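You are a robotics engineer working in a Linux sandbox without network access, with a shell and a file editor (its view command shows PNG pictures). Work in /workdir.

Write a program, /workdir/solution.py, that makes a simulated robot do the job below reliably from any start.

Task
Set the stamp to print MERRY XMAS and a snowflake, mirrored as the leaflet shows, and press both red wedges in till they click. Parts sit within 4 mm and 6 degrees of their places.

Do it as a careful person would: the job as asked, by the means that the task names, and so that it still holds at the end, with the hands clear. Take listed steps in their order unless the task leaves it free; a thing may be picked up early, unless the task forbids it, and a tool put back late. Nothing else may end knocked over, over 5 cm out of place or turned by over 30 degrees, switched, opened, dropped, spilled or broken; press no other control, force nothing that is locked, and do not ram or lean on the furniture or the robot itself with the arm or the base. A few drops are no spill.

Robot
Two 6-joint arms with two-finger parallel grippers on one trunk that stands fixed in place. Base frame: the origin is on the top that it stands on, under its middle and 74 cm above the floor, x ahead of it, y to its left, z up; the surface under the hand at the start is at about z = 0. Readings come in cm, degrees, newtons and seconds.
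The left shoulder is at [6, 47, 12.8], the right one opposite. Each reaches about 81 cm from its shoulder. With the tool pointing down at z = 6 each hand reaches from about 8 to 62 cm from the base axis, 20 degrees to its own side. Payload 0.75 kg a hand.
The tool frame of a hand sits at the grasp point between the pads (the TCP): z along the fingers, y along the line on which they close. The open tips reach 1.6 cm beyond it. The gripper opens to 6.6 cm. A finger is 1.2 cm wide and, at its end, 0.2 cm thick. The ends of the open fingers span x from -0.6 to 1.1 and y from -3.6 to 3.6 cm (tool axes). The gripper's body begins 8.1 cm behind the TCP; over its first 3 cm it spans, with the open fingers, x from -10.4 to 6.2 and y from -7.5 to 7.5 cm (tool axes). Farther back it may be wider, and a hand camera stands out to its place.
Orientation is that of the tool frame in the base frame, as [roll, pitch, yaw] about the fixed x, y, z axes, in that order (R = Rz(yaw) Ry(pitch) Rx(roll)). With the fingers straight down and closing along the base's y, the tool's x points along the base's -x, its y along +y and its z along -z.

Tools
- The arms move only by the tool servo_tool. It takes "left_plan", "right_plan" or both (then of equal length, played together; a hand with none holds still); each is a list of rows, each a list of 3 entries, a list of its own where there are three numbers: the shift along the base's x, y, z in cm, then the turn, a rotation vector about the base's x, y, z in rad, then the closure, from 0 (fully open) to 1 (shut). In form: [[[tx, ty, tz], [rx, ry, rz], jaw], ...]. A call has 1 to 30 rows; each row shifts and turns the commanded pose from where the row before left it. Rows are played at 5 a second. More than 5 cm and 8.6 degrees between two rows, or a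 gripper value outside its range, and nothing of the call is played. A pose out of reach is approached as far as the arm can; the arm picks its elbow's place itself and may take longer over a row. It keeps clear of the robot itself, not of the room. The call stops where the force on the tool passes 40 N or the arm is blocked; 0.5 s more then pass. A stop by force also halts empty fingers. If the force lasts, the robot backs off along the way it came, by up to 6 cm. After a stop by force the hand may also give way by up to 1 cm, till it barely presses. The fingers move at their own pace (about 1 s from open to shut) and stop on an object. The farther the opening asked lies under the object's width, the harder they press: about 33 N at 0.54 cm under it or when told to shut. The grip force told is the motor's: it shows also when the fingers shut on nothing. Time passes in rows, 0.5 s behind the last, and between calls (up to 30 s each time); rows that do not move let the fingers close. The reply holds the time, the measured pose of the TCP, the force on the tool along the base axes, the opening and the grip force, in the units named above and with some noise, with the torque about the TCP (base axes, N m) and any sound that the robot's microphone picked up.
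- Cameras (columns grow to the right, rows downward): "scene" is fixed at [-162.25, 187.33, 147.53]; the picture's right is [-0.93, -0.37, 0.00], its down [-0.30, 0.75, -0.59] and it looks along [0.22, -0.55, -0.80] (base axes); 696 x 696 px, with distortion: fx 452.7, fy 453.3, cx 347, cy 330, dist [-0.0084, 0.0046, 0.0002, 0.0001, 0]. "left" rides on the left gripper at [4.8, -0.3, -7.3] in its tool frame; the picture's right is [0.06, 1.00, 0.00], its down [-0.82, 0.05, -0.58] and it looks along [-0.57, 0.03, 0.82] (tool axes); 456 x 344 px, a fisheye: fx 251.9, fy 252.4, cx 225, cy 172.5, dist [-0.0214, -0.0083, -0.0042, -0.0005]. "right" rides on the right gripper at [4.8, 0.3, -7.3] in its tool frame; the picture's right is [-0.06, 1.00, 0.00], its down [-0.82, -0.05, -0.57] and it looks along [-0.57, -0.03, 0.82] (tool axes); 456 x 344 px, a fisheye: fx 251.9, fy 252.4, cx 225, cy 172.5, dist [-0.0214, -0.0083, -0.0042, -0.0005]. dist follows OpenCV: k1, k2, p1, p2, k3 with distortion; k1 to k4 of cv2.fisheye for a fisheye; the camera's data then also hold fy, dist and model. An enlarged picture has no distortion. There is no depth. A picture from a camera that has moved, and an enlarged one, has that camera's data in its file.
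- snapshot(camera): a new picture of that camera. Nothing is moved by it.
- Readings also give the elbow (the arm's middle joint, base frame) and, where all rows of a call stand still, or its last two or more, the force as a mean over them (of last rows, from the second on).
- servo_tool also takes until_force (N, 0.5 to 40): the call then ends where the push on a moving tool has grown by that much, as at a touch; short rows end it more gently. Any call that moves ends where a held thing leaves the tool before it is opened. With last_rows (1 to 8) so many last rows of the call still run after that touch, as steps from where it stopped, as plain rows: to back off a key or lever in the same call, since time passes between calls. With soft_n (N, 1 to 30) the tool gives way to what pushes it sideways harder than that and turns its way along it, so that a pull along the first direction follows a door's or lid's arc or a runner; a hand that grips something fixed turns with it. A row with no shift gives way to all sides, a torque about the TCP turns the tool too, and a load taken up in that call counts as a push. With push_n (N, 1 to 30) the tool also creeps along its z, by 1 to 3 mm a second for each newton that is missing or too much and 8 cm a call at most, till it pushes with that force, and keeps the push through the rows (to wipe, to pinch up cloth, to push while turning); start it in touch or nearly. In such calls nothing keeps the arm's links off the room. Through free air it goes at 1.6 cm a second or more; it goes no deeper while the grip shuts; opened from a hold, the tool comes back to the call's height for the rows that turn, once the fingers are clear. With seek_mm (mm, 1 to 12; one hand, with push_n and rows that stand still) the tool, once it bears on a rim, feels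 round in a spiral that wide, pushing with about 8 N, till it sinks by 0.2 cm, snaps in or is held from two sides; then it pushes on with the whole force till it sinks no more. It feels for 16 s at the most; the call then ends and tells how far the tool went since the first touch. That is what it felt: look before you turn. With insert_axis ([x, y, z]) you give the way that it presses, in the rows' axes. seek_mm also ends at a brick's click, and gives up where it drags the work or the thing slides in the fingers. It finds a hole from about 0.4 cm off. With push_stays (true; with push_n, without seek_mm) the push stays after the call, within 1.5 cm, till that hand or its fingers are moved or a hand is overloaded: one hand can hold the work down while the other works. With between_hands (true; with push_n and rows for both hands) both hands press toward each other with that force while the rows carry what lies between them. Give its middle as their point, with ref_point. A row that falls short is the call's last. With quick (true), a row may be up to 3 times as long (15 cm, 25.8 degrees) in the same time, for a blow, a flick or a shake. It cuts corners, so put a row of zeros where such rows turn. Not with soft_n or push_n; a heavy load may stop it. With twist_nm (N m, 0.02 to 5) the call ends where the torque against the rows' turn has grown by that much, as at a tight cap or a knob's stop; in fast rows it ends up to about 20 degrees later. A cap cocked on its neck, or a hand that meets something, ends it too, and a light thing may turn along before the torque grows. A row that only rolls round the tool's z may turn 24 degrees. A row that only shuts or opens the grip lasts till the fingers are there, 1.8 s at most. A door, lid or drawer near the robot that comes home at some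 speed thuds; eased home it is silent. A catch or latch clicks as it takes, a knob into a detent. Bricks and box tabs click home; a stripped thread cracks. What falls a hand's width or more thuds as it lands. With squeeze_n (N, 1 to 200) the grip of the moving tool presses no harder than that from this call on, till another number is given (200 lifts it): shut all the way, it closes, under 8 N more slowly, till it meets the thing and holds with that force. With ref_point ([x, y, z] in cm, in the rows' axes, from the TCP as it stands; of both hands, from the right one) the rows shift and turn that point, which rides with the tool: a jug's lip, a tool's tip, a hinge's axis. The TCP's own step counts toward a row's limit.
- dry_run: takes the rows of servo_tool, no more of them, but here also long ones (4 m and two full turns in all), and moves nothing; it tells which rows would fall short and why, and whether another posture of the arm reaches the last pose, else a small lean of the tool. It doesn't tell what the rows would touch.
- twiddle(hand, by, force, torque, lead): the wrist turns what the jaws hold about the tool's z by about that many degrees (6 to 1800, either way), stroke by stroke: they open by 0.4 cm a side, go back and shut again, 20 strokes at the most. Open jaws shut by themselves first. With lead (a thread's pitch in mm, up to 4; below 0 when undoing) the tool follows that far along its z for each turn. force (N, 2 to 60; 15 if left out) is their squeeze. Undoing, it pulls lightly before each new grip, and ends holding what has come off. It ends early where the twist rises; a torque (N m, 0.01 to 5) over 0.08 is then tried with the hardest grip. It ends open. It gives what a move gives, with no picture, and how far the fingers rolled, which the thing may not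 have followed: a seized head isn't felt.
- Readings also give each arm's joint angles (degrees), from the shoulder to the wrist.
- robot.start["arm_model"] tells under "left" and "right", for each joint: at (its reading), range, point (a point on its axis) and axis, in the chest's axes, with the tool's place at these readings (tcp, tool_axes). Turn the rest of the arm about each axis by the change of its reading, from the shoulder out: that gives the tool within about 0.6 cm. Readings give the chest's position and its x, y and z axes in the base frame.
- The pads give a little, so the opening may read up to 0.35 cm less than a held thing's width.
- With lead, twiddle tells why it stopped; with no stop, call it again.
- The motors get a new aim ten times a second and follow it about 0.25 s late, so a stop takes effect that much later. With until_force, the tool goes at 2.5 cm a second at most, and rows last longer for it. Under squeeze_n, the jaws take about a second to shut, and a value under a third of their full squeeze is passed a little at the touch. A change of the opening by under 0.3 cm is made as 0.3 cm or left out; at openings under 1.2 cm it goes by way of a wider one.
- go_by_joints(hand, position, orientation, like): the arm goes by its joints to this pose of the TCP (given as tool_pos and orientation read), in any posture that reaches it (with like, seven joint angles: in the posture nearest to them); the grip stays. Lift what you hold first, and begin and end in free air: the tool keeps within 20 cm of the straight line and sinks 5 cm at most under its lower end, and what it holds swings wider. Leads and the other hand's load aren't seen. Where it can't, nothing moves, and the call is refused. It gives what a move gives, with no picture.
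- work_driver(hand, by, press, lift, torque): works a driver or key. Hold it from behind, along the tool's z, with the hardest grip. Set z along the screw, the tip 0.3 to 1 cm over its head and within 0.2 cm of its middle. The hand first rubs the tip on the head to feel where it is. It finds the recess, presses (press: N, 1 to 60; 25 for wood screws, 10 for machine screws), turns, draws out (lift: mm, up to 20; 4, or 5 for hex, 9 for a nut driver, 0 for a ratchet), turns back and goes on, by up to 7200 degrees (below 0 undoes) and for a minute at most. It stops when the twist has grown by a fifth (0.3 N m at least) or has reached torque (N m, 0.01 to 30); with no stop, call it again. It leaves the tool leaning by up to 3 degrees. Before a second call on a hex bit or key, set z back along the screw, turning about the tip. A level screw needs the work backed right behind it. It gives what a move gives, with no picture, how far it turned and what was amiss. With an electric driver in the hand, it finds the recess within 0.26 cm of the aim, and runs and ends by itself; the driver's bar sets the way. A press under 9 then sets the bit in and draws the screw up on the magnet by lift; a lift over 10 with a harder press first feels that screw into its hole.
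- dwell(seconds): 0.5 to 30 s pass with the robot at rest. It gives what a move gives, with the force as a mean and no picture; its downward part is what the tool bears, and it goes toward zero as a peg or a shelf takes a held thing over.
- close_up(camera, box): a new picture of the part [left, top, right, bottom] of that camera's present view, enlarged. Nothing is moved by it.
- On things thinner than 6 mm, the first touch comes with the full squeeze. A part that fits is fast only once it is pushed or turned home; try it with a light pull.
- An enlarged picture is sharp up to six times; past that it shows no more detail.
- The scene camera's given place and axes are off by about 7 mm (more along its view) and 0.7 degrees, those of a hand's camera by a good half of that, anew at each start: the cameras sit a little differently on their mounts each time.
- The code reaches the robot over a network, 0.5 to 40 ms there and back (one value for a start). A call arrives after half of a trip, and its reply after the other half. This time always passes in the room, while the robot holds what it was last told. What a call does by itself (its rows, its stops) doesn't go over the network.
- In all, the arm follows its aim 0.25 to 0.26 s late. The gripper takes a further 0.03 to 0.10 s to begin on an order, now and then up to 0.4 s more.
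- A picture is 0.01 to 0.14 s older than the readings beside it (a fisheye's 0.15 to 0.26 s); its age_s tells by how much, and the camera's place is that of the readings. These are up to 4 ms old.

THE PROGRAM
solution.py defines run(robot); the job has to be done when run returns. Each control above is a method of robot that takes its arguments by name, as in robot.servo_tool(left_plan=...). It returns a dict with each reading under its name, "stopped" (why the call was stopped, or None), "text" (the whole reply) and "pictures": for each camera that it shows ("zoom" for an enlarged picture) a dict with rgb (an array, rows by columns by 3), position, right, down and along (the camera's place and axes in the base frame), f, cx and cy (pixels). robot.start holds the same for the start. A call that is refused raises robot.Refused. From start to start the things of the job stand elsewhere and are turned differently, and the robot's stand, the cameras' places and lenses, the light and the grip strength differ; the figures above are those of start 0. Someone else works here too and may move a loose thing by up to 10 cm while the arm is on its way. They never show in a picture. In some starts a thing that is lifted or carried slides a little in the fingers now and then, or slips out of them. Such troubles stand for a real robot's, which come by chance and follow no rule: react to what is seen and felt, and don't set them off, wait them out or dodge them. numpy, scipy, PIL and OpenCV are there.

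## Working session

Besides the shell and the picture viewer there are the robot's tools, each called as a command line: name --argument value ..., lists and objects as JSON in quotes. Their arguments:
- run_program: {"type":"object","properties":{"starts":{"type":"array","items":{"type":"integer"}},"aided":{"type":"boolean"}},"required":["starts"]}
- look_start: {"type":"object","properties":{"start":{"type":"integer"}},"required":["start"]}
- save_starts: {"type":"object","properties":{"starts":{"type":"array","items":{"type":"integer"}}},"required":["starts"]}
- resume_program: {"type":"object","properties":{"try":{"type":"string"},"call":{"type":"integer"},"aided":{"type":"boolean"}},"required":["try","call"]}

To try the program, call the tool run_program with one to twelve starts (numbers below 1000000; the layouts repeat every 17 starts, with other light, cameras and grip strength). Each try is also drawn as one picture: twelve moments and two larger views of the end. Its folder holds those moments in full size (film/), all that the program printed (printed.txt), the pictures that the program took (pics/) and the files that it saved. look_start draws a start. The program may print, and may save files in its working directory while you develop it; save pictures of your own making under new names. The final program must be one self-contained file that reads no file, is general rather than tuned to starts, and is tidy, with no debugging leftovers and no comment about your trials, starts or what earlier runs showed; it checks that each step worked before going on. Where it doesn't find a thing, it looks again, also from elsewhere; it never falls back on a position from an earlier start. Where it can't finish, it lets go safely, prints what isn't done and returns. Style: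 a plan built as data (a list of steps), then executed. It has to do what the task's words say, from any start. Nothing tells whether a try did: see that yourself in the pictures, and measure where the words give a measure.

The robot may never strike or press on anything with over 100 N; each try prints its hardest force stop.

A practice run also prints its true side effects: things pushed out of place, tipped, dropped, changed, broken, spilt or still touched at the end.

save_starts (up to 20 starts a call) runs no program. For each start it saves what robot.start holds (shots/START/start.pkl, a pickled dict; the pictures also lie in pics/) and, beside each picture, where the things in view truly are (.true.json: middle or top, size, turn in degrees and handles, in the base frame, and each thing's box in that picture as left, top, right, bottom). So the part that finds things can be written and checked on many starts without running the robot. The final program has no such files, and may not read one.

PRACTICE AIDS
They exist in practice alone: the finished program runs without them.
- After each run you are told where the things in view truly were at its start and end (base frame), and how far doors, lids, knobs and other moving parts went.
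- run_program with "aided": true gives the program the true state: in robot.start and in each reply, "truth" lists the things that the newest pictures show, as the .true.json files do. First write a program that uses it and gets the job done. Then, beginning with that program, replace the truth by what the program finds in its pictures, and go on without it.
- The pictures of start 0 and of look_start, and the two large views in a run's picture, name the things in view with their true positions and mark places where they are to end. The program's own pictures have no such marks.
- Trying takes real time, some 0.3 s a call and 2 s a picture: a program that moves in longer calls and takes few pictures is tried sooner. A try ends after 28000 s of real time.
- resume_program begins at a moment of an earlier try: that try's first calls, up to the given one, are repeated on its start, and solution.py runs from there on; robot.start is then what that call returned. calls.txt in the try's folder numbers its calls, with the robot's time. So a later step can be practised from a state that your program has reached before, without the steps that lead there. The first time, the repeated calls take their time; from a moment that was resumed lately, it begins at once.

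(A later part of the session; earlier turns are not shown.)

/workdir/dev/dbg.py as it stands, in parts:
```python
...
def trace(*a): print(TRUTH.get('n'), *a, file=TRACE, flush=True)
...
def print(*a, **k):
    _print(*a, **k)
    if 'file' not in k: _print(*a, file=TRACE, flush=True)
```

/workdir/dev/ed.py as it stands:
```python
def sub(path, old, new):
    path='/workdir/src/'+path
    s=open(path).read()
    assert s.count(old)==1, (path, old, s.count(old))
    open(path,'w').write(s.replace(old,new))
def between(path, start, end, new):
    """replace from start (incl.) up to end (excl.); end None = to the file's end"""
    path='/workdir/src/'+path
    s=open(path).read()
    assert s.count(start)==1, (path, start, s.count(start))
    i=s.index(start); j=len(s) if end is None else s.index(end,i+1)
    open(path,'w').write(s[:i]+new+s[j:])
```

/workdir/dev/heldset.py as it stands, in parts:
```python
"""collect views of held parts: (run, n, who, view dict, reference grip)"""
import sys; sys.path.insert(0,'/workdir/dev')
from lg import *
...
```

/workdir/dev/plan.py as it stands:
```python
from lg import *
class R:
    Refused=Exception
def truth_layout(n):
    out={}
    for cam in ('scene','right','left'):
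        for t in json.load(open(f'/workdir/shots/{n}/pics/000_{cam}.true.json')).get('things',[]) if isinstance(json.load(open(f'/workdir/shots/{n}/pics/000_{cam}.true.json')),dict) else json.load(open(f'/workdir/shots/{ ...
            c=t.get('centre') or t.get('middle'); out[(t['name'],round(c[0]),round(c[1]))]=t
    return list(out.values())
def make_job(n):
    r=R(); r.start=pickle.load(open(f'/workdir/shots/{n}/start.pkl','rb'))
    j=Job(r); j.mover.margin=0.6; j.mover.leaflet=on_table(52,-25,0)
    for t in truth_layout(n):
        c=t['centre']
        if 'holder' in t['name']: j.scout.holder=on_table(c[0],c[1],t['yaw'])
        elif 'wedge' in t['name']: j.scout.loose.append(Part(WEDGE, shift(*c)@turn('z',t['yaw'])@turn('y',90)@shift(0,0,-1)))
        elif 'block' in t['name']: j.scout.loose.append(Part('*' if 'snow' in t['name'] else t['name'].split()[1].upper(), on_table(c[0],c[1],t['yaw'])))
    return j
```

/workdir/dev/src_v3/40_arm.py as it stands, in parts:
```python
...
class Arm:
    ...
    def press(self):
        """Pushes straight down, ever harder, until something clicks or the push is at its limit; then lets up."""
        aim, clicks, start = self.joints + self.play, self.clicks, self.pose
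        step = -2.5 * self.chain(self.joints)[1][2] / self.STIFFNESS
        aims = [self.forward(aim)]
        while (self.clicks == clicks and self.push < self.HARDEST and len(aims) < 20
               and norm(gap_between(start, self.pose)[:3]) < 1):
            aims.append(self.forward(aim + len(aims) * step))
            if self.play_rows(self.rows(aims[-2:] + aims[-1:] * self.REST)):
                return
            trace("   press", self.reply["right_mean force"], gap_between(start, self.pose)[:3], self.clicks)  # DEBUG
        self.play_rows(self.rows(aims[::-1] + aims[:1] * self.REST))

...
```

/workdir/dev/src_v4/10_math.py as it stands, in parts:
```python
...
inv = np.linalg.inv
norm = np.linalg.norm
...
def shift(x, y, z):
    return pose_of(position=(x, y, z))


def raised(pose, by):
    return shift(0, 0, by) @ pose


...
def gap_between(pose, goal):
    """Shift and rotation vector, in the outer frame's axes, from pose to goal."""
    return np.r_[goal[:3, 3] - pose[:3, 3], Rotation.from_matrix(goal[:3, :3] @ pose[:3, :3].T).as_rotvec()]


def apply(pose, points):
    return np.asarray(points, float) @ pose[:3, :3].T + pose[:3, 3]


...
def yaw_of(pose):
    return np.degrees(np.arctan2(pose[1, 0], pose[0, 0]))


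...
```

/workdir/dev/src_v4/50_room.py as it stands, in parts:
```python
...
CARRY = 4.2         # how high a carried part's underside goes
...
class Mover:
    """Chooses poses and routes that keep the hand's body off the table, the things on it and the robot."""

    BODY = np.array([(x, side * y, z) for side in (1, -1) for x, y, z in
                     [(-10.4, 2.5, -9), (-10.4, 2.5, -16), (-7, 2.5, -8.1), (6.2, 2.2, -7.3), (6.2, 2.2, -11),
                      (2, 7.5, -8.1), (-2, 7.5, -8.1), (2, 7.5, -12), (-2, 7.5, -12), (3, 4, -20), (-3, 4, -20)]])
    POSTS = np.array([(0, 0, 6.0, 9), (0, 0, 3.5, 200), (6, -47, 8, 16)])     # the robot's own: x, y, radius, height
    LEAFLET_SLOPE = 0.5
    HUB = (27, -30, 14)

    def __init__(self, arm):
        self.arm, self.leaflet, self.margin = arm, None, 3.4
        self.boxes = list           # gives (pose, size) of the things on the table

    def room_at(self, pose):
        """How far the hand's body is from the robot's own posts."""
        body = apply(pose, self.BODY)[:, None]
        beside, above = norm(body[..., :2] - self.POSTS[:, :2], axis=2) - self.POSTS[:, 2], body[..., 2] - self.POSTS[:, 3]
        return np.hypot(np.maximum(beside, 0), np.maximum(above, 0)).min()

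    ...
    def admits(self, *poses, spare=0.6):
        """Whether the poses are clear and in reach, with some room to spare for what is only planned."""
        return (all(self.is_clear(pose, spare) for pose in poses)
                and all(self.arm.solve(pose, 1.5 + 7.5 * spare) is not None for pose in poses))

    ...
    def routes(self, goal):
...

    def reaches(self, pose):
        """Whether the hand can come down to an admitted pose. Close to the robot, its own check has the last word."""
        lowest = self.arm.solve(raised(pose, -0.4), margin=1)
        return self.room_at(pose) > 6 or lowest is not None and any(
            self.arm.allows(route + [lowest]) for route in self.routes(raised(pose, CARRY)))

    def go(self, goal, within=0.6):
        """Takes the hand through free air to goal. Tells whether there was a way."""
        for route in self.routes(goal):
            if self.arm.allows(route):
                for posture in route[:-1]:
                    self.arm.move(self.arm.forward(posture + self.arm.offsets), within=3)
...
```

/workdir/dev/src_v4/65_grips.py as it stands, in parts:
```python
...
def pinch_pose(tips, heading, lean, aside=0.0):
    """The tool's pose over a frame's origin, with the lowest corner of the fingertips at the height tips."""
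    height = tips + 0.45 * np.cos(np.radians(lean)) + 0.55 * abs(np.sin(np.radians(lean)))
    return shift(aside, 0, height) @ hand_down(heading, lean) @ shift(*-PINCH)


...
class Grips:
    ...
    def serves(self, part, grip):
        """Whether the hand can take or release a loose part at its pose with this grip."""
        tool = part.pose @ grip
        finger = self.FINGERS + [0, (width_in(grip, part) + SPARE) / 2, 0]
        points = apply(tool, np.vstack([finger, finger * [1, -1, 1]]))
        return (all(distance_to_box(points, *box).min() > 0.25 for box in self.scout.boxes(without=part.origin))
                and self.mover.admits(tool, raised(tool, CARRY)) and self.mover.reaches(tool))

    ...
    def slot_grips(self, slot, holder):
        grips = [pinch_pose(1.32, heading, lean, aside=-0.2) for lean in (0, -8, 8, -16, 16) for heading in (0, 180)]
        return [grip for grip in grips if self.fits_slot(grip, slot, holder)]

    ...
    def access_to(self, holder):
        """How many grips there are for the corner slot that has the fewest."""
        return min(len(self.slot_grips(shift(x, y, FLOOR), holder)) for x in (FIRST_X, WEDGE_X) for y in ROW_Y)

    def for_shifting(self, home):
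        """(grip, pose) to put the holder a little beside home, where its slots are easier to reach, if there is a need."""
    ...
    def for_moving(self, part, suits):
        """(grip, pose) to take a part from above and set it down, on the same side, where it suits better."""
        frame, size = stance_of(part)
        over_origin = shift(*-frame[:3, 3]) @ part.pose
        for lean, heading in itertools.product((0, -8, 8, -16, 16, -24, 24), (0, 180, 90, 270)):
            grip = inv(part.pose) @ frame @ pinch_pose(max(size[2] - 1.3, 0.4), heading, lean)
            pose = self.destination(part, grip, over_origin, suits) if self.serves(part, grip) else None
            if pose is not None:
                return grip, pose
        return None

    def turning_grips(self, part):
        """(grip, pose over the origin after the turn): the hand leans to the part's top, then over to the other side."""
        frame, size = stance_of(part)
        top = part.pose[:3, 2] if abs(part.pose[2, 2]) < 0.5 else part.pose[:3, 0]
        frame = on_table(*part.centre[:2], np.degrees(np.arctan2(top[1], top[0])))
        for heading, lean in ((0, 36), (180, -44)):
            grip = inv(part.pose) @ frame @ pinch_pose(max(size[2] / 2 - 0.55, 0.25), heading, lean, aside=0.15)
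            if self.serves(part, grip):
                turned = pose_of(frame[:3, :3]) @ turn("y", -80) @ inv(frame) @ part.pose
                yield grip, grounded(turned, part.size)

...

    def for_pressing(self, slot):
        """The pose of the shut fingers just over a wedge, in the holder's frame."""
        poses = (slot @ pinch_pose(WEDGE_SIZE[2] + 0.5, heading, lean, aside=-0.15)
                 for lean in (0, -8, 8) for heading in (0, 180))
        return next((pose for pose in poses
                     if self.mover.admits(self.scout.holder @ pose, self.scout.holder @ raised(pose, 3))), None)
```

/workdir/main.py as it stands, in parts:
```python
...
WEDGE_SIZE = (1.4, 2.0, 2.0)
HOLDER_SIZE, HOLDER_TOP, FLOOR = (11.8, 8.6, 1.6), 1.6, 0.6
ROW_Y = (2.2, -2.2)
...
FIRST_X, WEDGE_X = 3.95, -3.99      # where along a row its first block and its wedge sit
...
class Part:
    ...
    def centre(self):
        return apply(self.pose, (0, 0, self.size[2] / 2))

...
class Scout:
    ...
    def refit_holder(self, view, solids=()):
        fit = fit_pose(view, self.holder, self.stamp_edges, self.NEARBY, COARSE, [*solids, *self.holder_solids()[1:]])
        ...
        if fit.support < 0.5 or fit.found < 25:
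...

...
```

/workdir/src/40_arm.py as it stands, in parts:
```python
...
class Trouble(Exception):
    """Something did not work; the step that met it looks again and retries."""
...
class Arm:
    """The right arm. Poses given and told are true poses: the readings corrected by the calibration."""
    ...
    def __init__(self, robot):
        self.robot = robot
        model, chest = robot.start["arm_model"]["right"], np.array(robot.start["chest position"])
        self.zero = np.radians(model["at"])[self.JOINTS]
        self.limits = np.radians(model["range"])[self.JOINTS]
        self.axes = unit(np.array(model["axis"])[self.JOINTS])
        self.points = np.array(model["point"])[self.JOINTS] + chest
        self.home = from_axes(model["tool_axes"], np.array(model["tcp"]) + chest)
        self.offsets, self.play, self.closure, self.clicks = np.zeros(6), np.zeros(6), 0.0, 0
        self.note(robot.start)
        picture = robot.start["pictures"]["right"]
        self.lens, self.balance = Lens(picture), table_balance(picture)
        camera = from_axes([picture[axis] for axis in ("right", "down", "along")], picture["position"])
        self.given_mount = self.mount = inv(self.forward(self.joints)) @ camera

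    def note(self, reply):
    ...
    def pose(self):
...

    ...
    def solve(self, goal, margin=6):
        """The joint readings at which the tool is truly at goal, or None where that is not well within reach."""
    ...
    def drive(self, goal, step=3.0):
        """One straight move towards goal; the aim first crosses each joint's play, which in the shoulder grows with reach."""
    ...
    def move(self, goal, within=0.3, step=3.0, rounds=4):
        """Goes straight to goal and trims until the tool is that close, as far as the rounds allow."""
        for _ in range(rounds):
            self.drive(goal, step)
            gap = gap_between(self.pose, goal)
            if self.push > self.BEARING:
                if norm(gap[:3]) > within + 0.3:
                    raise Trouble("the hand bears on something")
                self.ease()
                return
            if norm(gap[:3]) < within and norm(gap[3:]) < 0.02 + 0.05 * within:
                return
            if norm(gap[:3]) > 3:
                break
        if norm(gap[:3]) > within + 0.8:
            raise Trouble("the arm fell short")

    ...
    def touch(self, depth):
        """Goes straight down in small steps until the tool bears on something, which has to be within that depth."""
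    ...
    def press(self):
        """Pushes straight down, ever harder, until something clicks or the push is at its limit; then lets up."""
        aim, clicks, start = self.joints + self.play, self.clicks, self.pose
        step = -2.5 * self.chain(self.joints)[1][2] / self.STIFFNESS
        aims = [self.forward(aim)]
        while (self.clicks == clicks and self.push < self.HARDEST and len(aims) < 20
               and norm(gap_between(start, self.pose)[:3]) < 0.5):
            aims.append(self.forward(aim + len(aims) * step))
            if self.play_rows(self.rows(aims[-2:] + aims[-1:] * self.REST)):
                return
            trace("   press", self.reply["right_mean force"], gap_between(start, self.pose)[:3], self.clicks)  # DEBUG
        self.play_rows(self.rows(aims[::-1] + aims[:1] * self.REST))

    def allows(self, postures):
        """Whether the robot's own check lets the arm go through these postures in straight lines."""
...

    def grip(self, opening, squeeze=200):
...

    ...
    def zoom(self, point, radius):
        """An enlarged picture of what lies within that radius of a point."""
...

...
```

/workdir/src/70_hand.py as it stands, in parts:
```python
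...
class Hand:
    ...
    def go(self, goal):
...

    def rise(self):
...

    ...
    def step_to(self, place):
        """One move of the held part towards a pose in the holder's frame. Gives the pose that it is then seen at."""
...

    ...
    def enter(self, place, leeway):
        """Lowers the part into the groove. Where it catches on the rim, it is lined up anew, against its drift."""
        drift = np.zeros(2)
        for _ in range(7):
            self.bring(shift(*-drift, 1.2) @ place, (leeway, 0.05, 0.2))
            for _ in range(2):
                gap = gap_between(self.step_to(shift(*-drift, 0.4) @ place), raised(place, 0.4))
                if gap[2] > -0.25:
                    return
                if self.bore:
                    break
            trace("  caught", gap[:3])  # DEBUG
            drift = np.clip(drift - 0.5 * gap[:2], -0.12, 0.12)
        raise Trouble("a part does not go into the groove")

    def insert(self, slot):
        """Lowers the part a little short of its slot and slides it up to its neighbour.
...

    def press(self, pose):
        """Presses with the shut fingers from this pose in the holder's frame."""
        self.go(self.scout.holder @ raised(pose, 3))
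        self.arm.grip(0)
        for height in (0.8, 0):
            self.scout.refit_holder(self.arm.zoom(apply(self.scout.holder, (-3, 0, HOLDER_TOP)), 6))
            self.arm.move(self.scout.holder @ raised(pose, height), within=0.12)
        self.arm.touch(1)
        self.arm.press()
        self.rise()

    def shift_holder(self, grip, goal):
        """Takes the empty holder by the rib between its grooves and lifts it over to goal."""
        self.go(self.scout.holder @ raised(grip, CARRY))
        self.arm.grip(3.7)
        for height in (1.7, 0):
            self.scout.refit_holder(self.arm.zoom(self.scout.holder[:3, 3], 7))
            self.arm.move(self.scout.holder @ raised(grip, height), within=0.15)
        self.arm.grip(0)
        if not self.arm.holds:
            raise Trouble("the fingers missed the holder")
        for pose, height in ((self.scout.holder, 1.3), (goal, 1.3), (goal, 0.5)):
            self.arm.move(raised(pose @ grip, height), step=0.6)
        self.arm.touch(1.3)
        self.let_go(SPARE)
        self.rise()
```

```bash
cd /workdir; cat > /tmp/e.py <<'E'
import sys; sys.path.insert(0,'/workdir/dev')
from ed import *
sub('40_arm.py','norm(gap_between(start, self.pose)[:3]) < 0.5):','norm(gap_between(start, self.pose)[:3]) < 1):')
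sub('70_hand.py','''                gap = gap_between(self.step_to(shift(*-drift, 0.4) @ place), raised(place, 0.4))
                if gap[2] > -0.25:''','''                gap = gap_between(self.step_to(shift(*-drift, 0.3) @ place), raised(place, 0.3))
                if gap[2] > -0.27:''')
between('70_hand.py','    def press(self, pose):','    def shift_holder','''    def press(self, pose):
        """Presses with the shut fingers towards this pose in the holder's frame."""
        self.go(self.scout.holder @ raised(pose, CARRY))
        self.arm.grip(0)
        for height in (2, 1.2):
            self.arm.move(self.scout.holder @ raised(pose, height), within=0.15)
            self.scout.refit_holder(self.arm.zoom(apply(self.scout.holder, (-3, 0, HOLDER_TOP)), 6))
        for height in (0.8, 0.4, 0.15, -0.1):
            if self.arm.push < Arm.TOUCH:
                self.arm.drive(self.scout.holder @ raised(pose, height))
        self.arm.touch(0.6)
        self.arm.press()
        self.rise()

''')
between('65_grips.py','    def for_pressing',None,'''    def for_pressing(self, slot):
        """The pose of the shut fingers on a wedge, in the holder's frame."""
        poses = (slot @ pinch_pose(WEDGE_SIZE[2], heading, lean, aside=-0.15)
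                 for headings in ((90, 270), (0, 180)) for lean in (0, -8, 8) for heading in headings)
        return next((pose for pose in poses if self.mover.reaches(self.scout.holder @ pose)), None)


''')
sub('50_room.py','(6, -47, 8, 16)])     #','(6, -47, 6.5, 16)])   #')
between('50_room.py','    def reaches(self, pose):','    def go(','''    def reaches(self, pose):
        """Whether the hand can come down to a pose. Close to the robot, its own check has the last word."""
        if not self.admits(pose, raised(pose, CARRY)) or any(is_like(pose, missed) for missed in self.arm.missed):
            return False
        if self.room_at(pose) > 7.5:
            return True
        descent = [self.arm.solve(raised(pose, height), margin=1) for height in np.linspace(3.4, -0.4, 6)]
        return all(posture is not None for posture in descent) and any(
            self.arm.allows(route + descent) for route in itertools.islice(self.routes(raised(pose, CARRY)), 2))

''')
sub('10_math.py','def apply(pose, points):','''def is_like(pose, other):
    gap = gap_between(pose, other)
    return norm(gap[:2]) < 1 and norm(gap[3:]) < 0.08


def apply(pose, points):''')
sub('40_arm.py','''        self.note(robot.start)
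''','''        self.missed = []        # goals that the arm fell short of
        self.note(robot.start)
''')
sub('40_arm.py','''            raise Trouble("the arm fell short")''','''            self.missed.append(goal)
            raise Trouble("the arm fell short")''')
sub('65_grips.py','''                and self.mover.admits(tool, raised(tool, CARRY)) and self.mover.reaches(tool))''','''                and self.mover.reaches(tool))''')
sub('65_grips.py','(0, -8, 8, -16, 16, -24, 24), (0, 180, 90, 270)','(0, -8, 8, -16, 16, -24, 24, -32, 32, -44, 40), (0, 180, 90, 270)')
sub('65_grips.py','((0, 36), (180, -44))','((0, 36), (0, 40), (180, -44))')
E
python3 /tmp/e.py; cat > /tmp/a.py <<'E'
import sys; sys.path.insert(0,'/workdir/dev')
from plan import *
for n in range(17):
    j=make_job(n); h=j.scout.holder
    d=sorted((round(norm(p.centre[:2]-(6,-47)),1),p.sign[0]) for p in j.scout.loose)[:2]
    m=sorted((round(norm(p.centre[:2]),1),p.sign[0]) for p in j.scout.loose)[:1]
    slots=[h@shift(x,y,FLOOR) for x in (FIRST_X,WEDGE_X) for y in ROW_Y]
    print(n,'holder',h[:2,3].round(),round(yaw_of(h)),'sh',round(norm(h[:2,3]-(6,-47))),'access',j.grips.access_to(h),'rooms',[round(max([j.mover.room_at(s@g) for g in j.grips.slot_grips(inv(h)@s,h)] or [-1])) for s in slots],[(float(a),b) for a,b in d],[(float(a),b) for a,b in m])
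E
dev/build.sh; python3 /tmp/a.py
```

```text
1663 main.py
0 holder [ 18. -34.] -12 sh 18 access 1 rooms [11, 8, 5, 2] [(17.5, '*'), (17.9, 'w')] [(15.7, 'X')]
1 holder [ 38. -22.] 1 sh 41 access 10 rooms [35, 32, 29, 26] [(18.3, 'w'), (23.1, 'M')] [(26.3, 'M')]
2 holder [ 34. -17.] 164 sh 41 access 10 rooms [25, 25, 29, 32] [(19.2, 'E'), (23.0, 'w')] [(23.2, 'S')]
3 holder [ 30. -22.] -94 sh 35 access 10 rooms [23, 20, 24, 20] [(18.1, '*'), (23.6, 'M')] [(25.7, 'M')]
4 holder [ 39. -20.] -74 sh 43 access 10 rooms [31, 27, 31, 28] [(14.1, 'M'), (25.2, 'w')] [(23.8, 'R')]
5 holder [ 40. -23.] -77 sh 41 access 10 rooms [29, 25, 31, 28] [(15.7, 'w'), (22.1, 'S')] [(25.0, 'A')]
6 holder [20. -9.] -112 sh 40 access 5 rooms [12, 8, 12, 8] [(26.9, '*'), (29.5, 'A')] [(29.4, 'Y')]
7 holder [ 27. -35.] 101 sh 24 access 10 rooms [12, 15, 8, 12] [(17.7, 'R'), (19.1, '*')] [(25.1, 'M')]
8 holder [ 32. -18.] -120 sh 39 access 5 rooms [25, 21, 26, 21] [(15.6, '*'), (21.4, 'Y')] [(19.2, 'R')]
9 holder [ 34. -24.] 179 sh 36 access 10 rooms [22, 24, 28, 31] [(12.5, 'w'), (18.3, 'R')] [(28.7, 'X')]
10 holder [ 31. -24.] -85 sh 34 access 10 rooms [21, 18, 25, 21] [(15.1, '*'), (22.5, 'A')] [(23.8, 'Y')]
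11 holder [ 31. -16.] 84 sh 39 access 10 rooms [19, 23, 21, 25] [(22.1, 'w'), (23.9, 'R')] [(18.1, 'X')]
12 holder [ 32. -37.] -97 sh 28 access 10 rooms [16, 12, 20, 17] [(21.0, 'S'), (34.9, 'w')] [(23.9, 'E')]
13 holder [ 32. -34.] 60 sh 30 access 10 rooms [22, 24, 15, 17] [(17.5, 'w'), (25.9, 'R')] [(10.5, 'S')]
14 holder [ 29. -26.] 100 sh 31 access 10 rooms [18, 22, 14, 18] [(14.7, 'M'), (20.0, 'Y')] [(25.1, 'w')]
15 holder [13. -7.] 85 sh 41 access 0 rooms [-1, 4, 5, 8] [(24.2, 'w'), (27.7, 'M')] [(32.7, 'M')]
16 holder [ 10. -20.] 179 sh 27 access 10 rooms [11, 7, 13, 13] [(17.4, 'S'), (23.0, '*')] [(20.7, 'X')]
```

```bash
cd /workdir; cat > /tmp/e.py <<'E'
import sys; sys.path.insert(0,'/workdir/dev')
from ed import *
between('65_grips.py','    def access_to(self, holder):','    def for_shifting','''    def access_to(self, holder):
        """How many grips there are for the corner slot that has the fewest; those close to the robot count less."""
        return min(sum(min(self.mover.room_at(holder @ slot @ grip) / 6, 1) for grip in self.slot_grips(slot, holder))
                   for slot in (shift(x, y, FLOOR) for x in (FIRST_X, WEDGE_X) for y in ROW_Y))

''')
E
python3 /tmp/e.py; dev/build.sh; cat > /tmp/a.py <<'E'
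import sys; sys.path.insert(0,'/workdir/dev')
from plan import *
for n in (0,6,8,15,16):
    j=make_job(n); h=j.scout.holder
    c=j.grips.for_shifting(h)
    print(n,round(j.grips.access_to(h),1), c and (round(j.grips.access_to(c[1]),1), c[1][:2,3]-h[:2,3], yaw_of(c[1])-yaw_of(h)))
E
python3 /tmp/a.py; cat > /tmp/b.py <<'E'
import glob,re
for d in sorted(glob.glob('/workdir/runs/02[0-3]_start*')):
    try: T=open(d+'/trace.txt').read().split('\n')
    except: continue
    last=None
    for i,l in enumerate(T):
        if ' grip ' in l: last=int(l.split()[0])
        m=re.search(r'held (\S+) (\d+) ch \[(.*?)\] \[(.*?)\]',l)
        if m:
            a=[abs(float(x)) for x in m.group(3).split()]; b=[abs(float(x)) for x in m.group(4).split()]
            n=int(l.split()[0])
            if (max(a)>0.22 or max(b)>4) and n-last>2: print(d[-12:], 'since grip',n-last, l)
        if 'slipped' in l: print(d[-12:],'grip at',last,l,T[i+1])
E
python3 /tmp/b.py
```

```text
1664 main.py
0 0.3 (np.float64(8.7), array([1.9 , 3.29]), np.float64(-17.999999999999996))
6 5 None
8 5 None
15 0 (np.float64(4.9), array([ 3.29, -1.9 ]), np.float64(18.0))
16 9.2 None
s/020_start1 since grip 10 223   held 0.97 83 ch [-0.03 -0.   -0.24] [-0.   0.1  0. ]
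s/020_start1 since grip 5 259   held 0.99 96 ch [-0.02  0.01 -0.23] [0.3 0.4 0.1]
s/020_start1 since grip 6 517   held 0.75 46 ch [-0.41 -0.03  0.01] [-0.3  0.4  0.1]
s/020_start1 since grip 5 606   held 0.81 34 ch [-0.11 -0.01  0.07] [-0.1 -4.4  0.1]
s/020_start3 since grip 5 485   held 0.96 52 ch [-0.24 -0.03 -0.08] [-0.2 13.3 -0.1]
s/020_start3 since grip 5 611   held 0.77 40 ch [-0.08 -0.   -0.11] [-0.1 12.6  0.1]
s/020_start4 since grip 5 610   held 0.95 40 ch [ 0.01 -0.01  0.01] [-0.1 -4.2  0. ]
s/020_start4 since grip 5 711   held 0.93 39 ch [-0.11  0.01  0.07] [-0.1 -4.1 -0.2]
s/020_start5 since grip 5 555   held 1.0 48 ch [ 0.24  0.   -0.01] [0.1 1.  0. ]
s/020_start5 since grip 5 709   held 0.79 44 ch [ 0.7  -0.05 -0.49] [  0.2 -15.5   0.2]
s/020_start6 since grip 5 541   held 0.83 35 ch [-0.06  0.01  0.06] [-0.2 -4.2  0.1]
s/020_start6 since grip 7 543   held 0.79 41 ch [ 0.44 -0.06 -0.06] [-0.1 -5.7  0.3]
s/020_start8 since grip 5 473   held 0.9 28 ch [-0.1  -0.    0.09] [ 0.  -5.5 -0.1]
s/020_start8 since grip 5 555   held 0.83 43 ch [-0.55  0.02  0.01] [0.2 0.6 0.1]
s/020_start9 since grip 5 494   held 0.94 34 ch [-0.11 -0.01  0.08] [-0.  -4.6  0.1]
s/020_start9 since grip 5 577   held 0.88 46 ch [-0.42  0.03  0.01] [ 0.3  0.4 -0. ]
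/021_start11 since grip 5 443   held 0.71 20 ch [-0.24  0.   -0.07] [-0.1 14.   0.2]
/021_start11 since grip 7 557   held 0.77 23 ch [-0.26  0.03  0.06] [-0.1  0.7  0. ]
/021_start13 since grip 5 444   held 0.8 24 ch [-0.39 -0.01  0.12] [0.1 1.5 0. ]
/021_start13 since grip 6 596   held 0.69 37 ch [ 0.08 -0.05 -0.27] [-0.   3.6 -0.2]
/021_start16 since grip 7 350   held 0.85 82 ch [-0.01 -0.01 -0.24] [-0.2  0.5  0. ]
/021_start16 since grip 6 515   held 0.79 22 ch [-0.49 -0.02  0.14] [0.1 2.1 0. ]
/021_start16 since grip 7 551   held 0.86 37 ch [-0.01  0.   -0.29] [ 0.   0.3 -0.2]
/021_start16 since grip 5 603   held 0.77 23 ch [-0.49 -0.02  0.14] [0.1 2.4 0. ]
/021_start17 since grip 5 504   held 0.75 21 ch [-0.18  0.   -0.1 ] [ 0.1 15.6 -0.1]
/021_start17 since grip 8 507   held 0.82 23 ch [-0.37 -0.02  0.05] [ 0.  -2.2  0.1]
/021_start32 since grip 5 576   held 0.73 22 ch [-0.51  0.01  0.16] [ 0.1  2.3 -0. ]
/021_start32 since grip 7 578   held 0.79 30 ch [-0.25  0.06 -0.11] [-0.1 18.  -0.2]
/023_start46 since grip 7 115   held 1.0 115 ch [-0.02  0.01 -0.35] [0.1 0.5 0. ]
```

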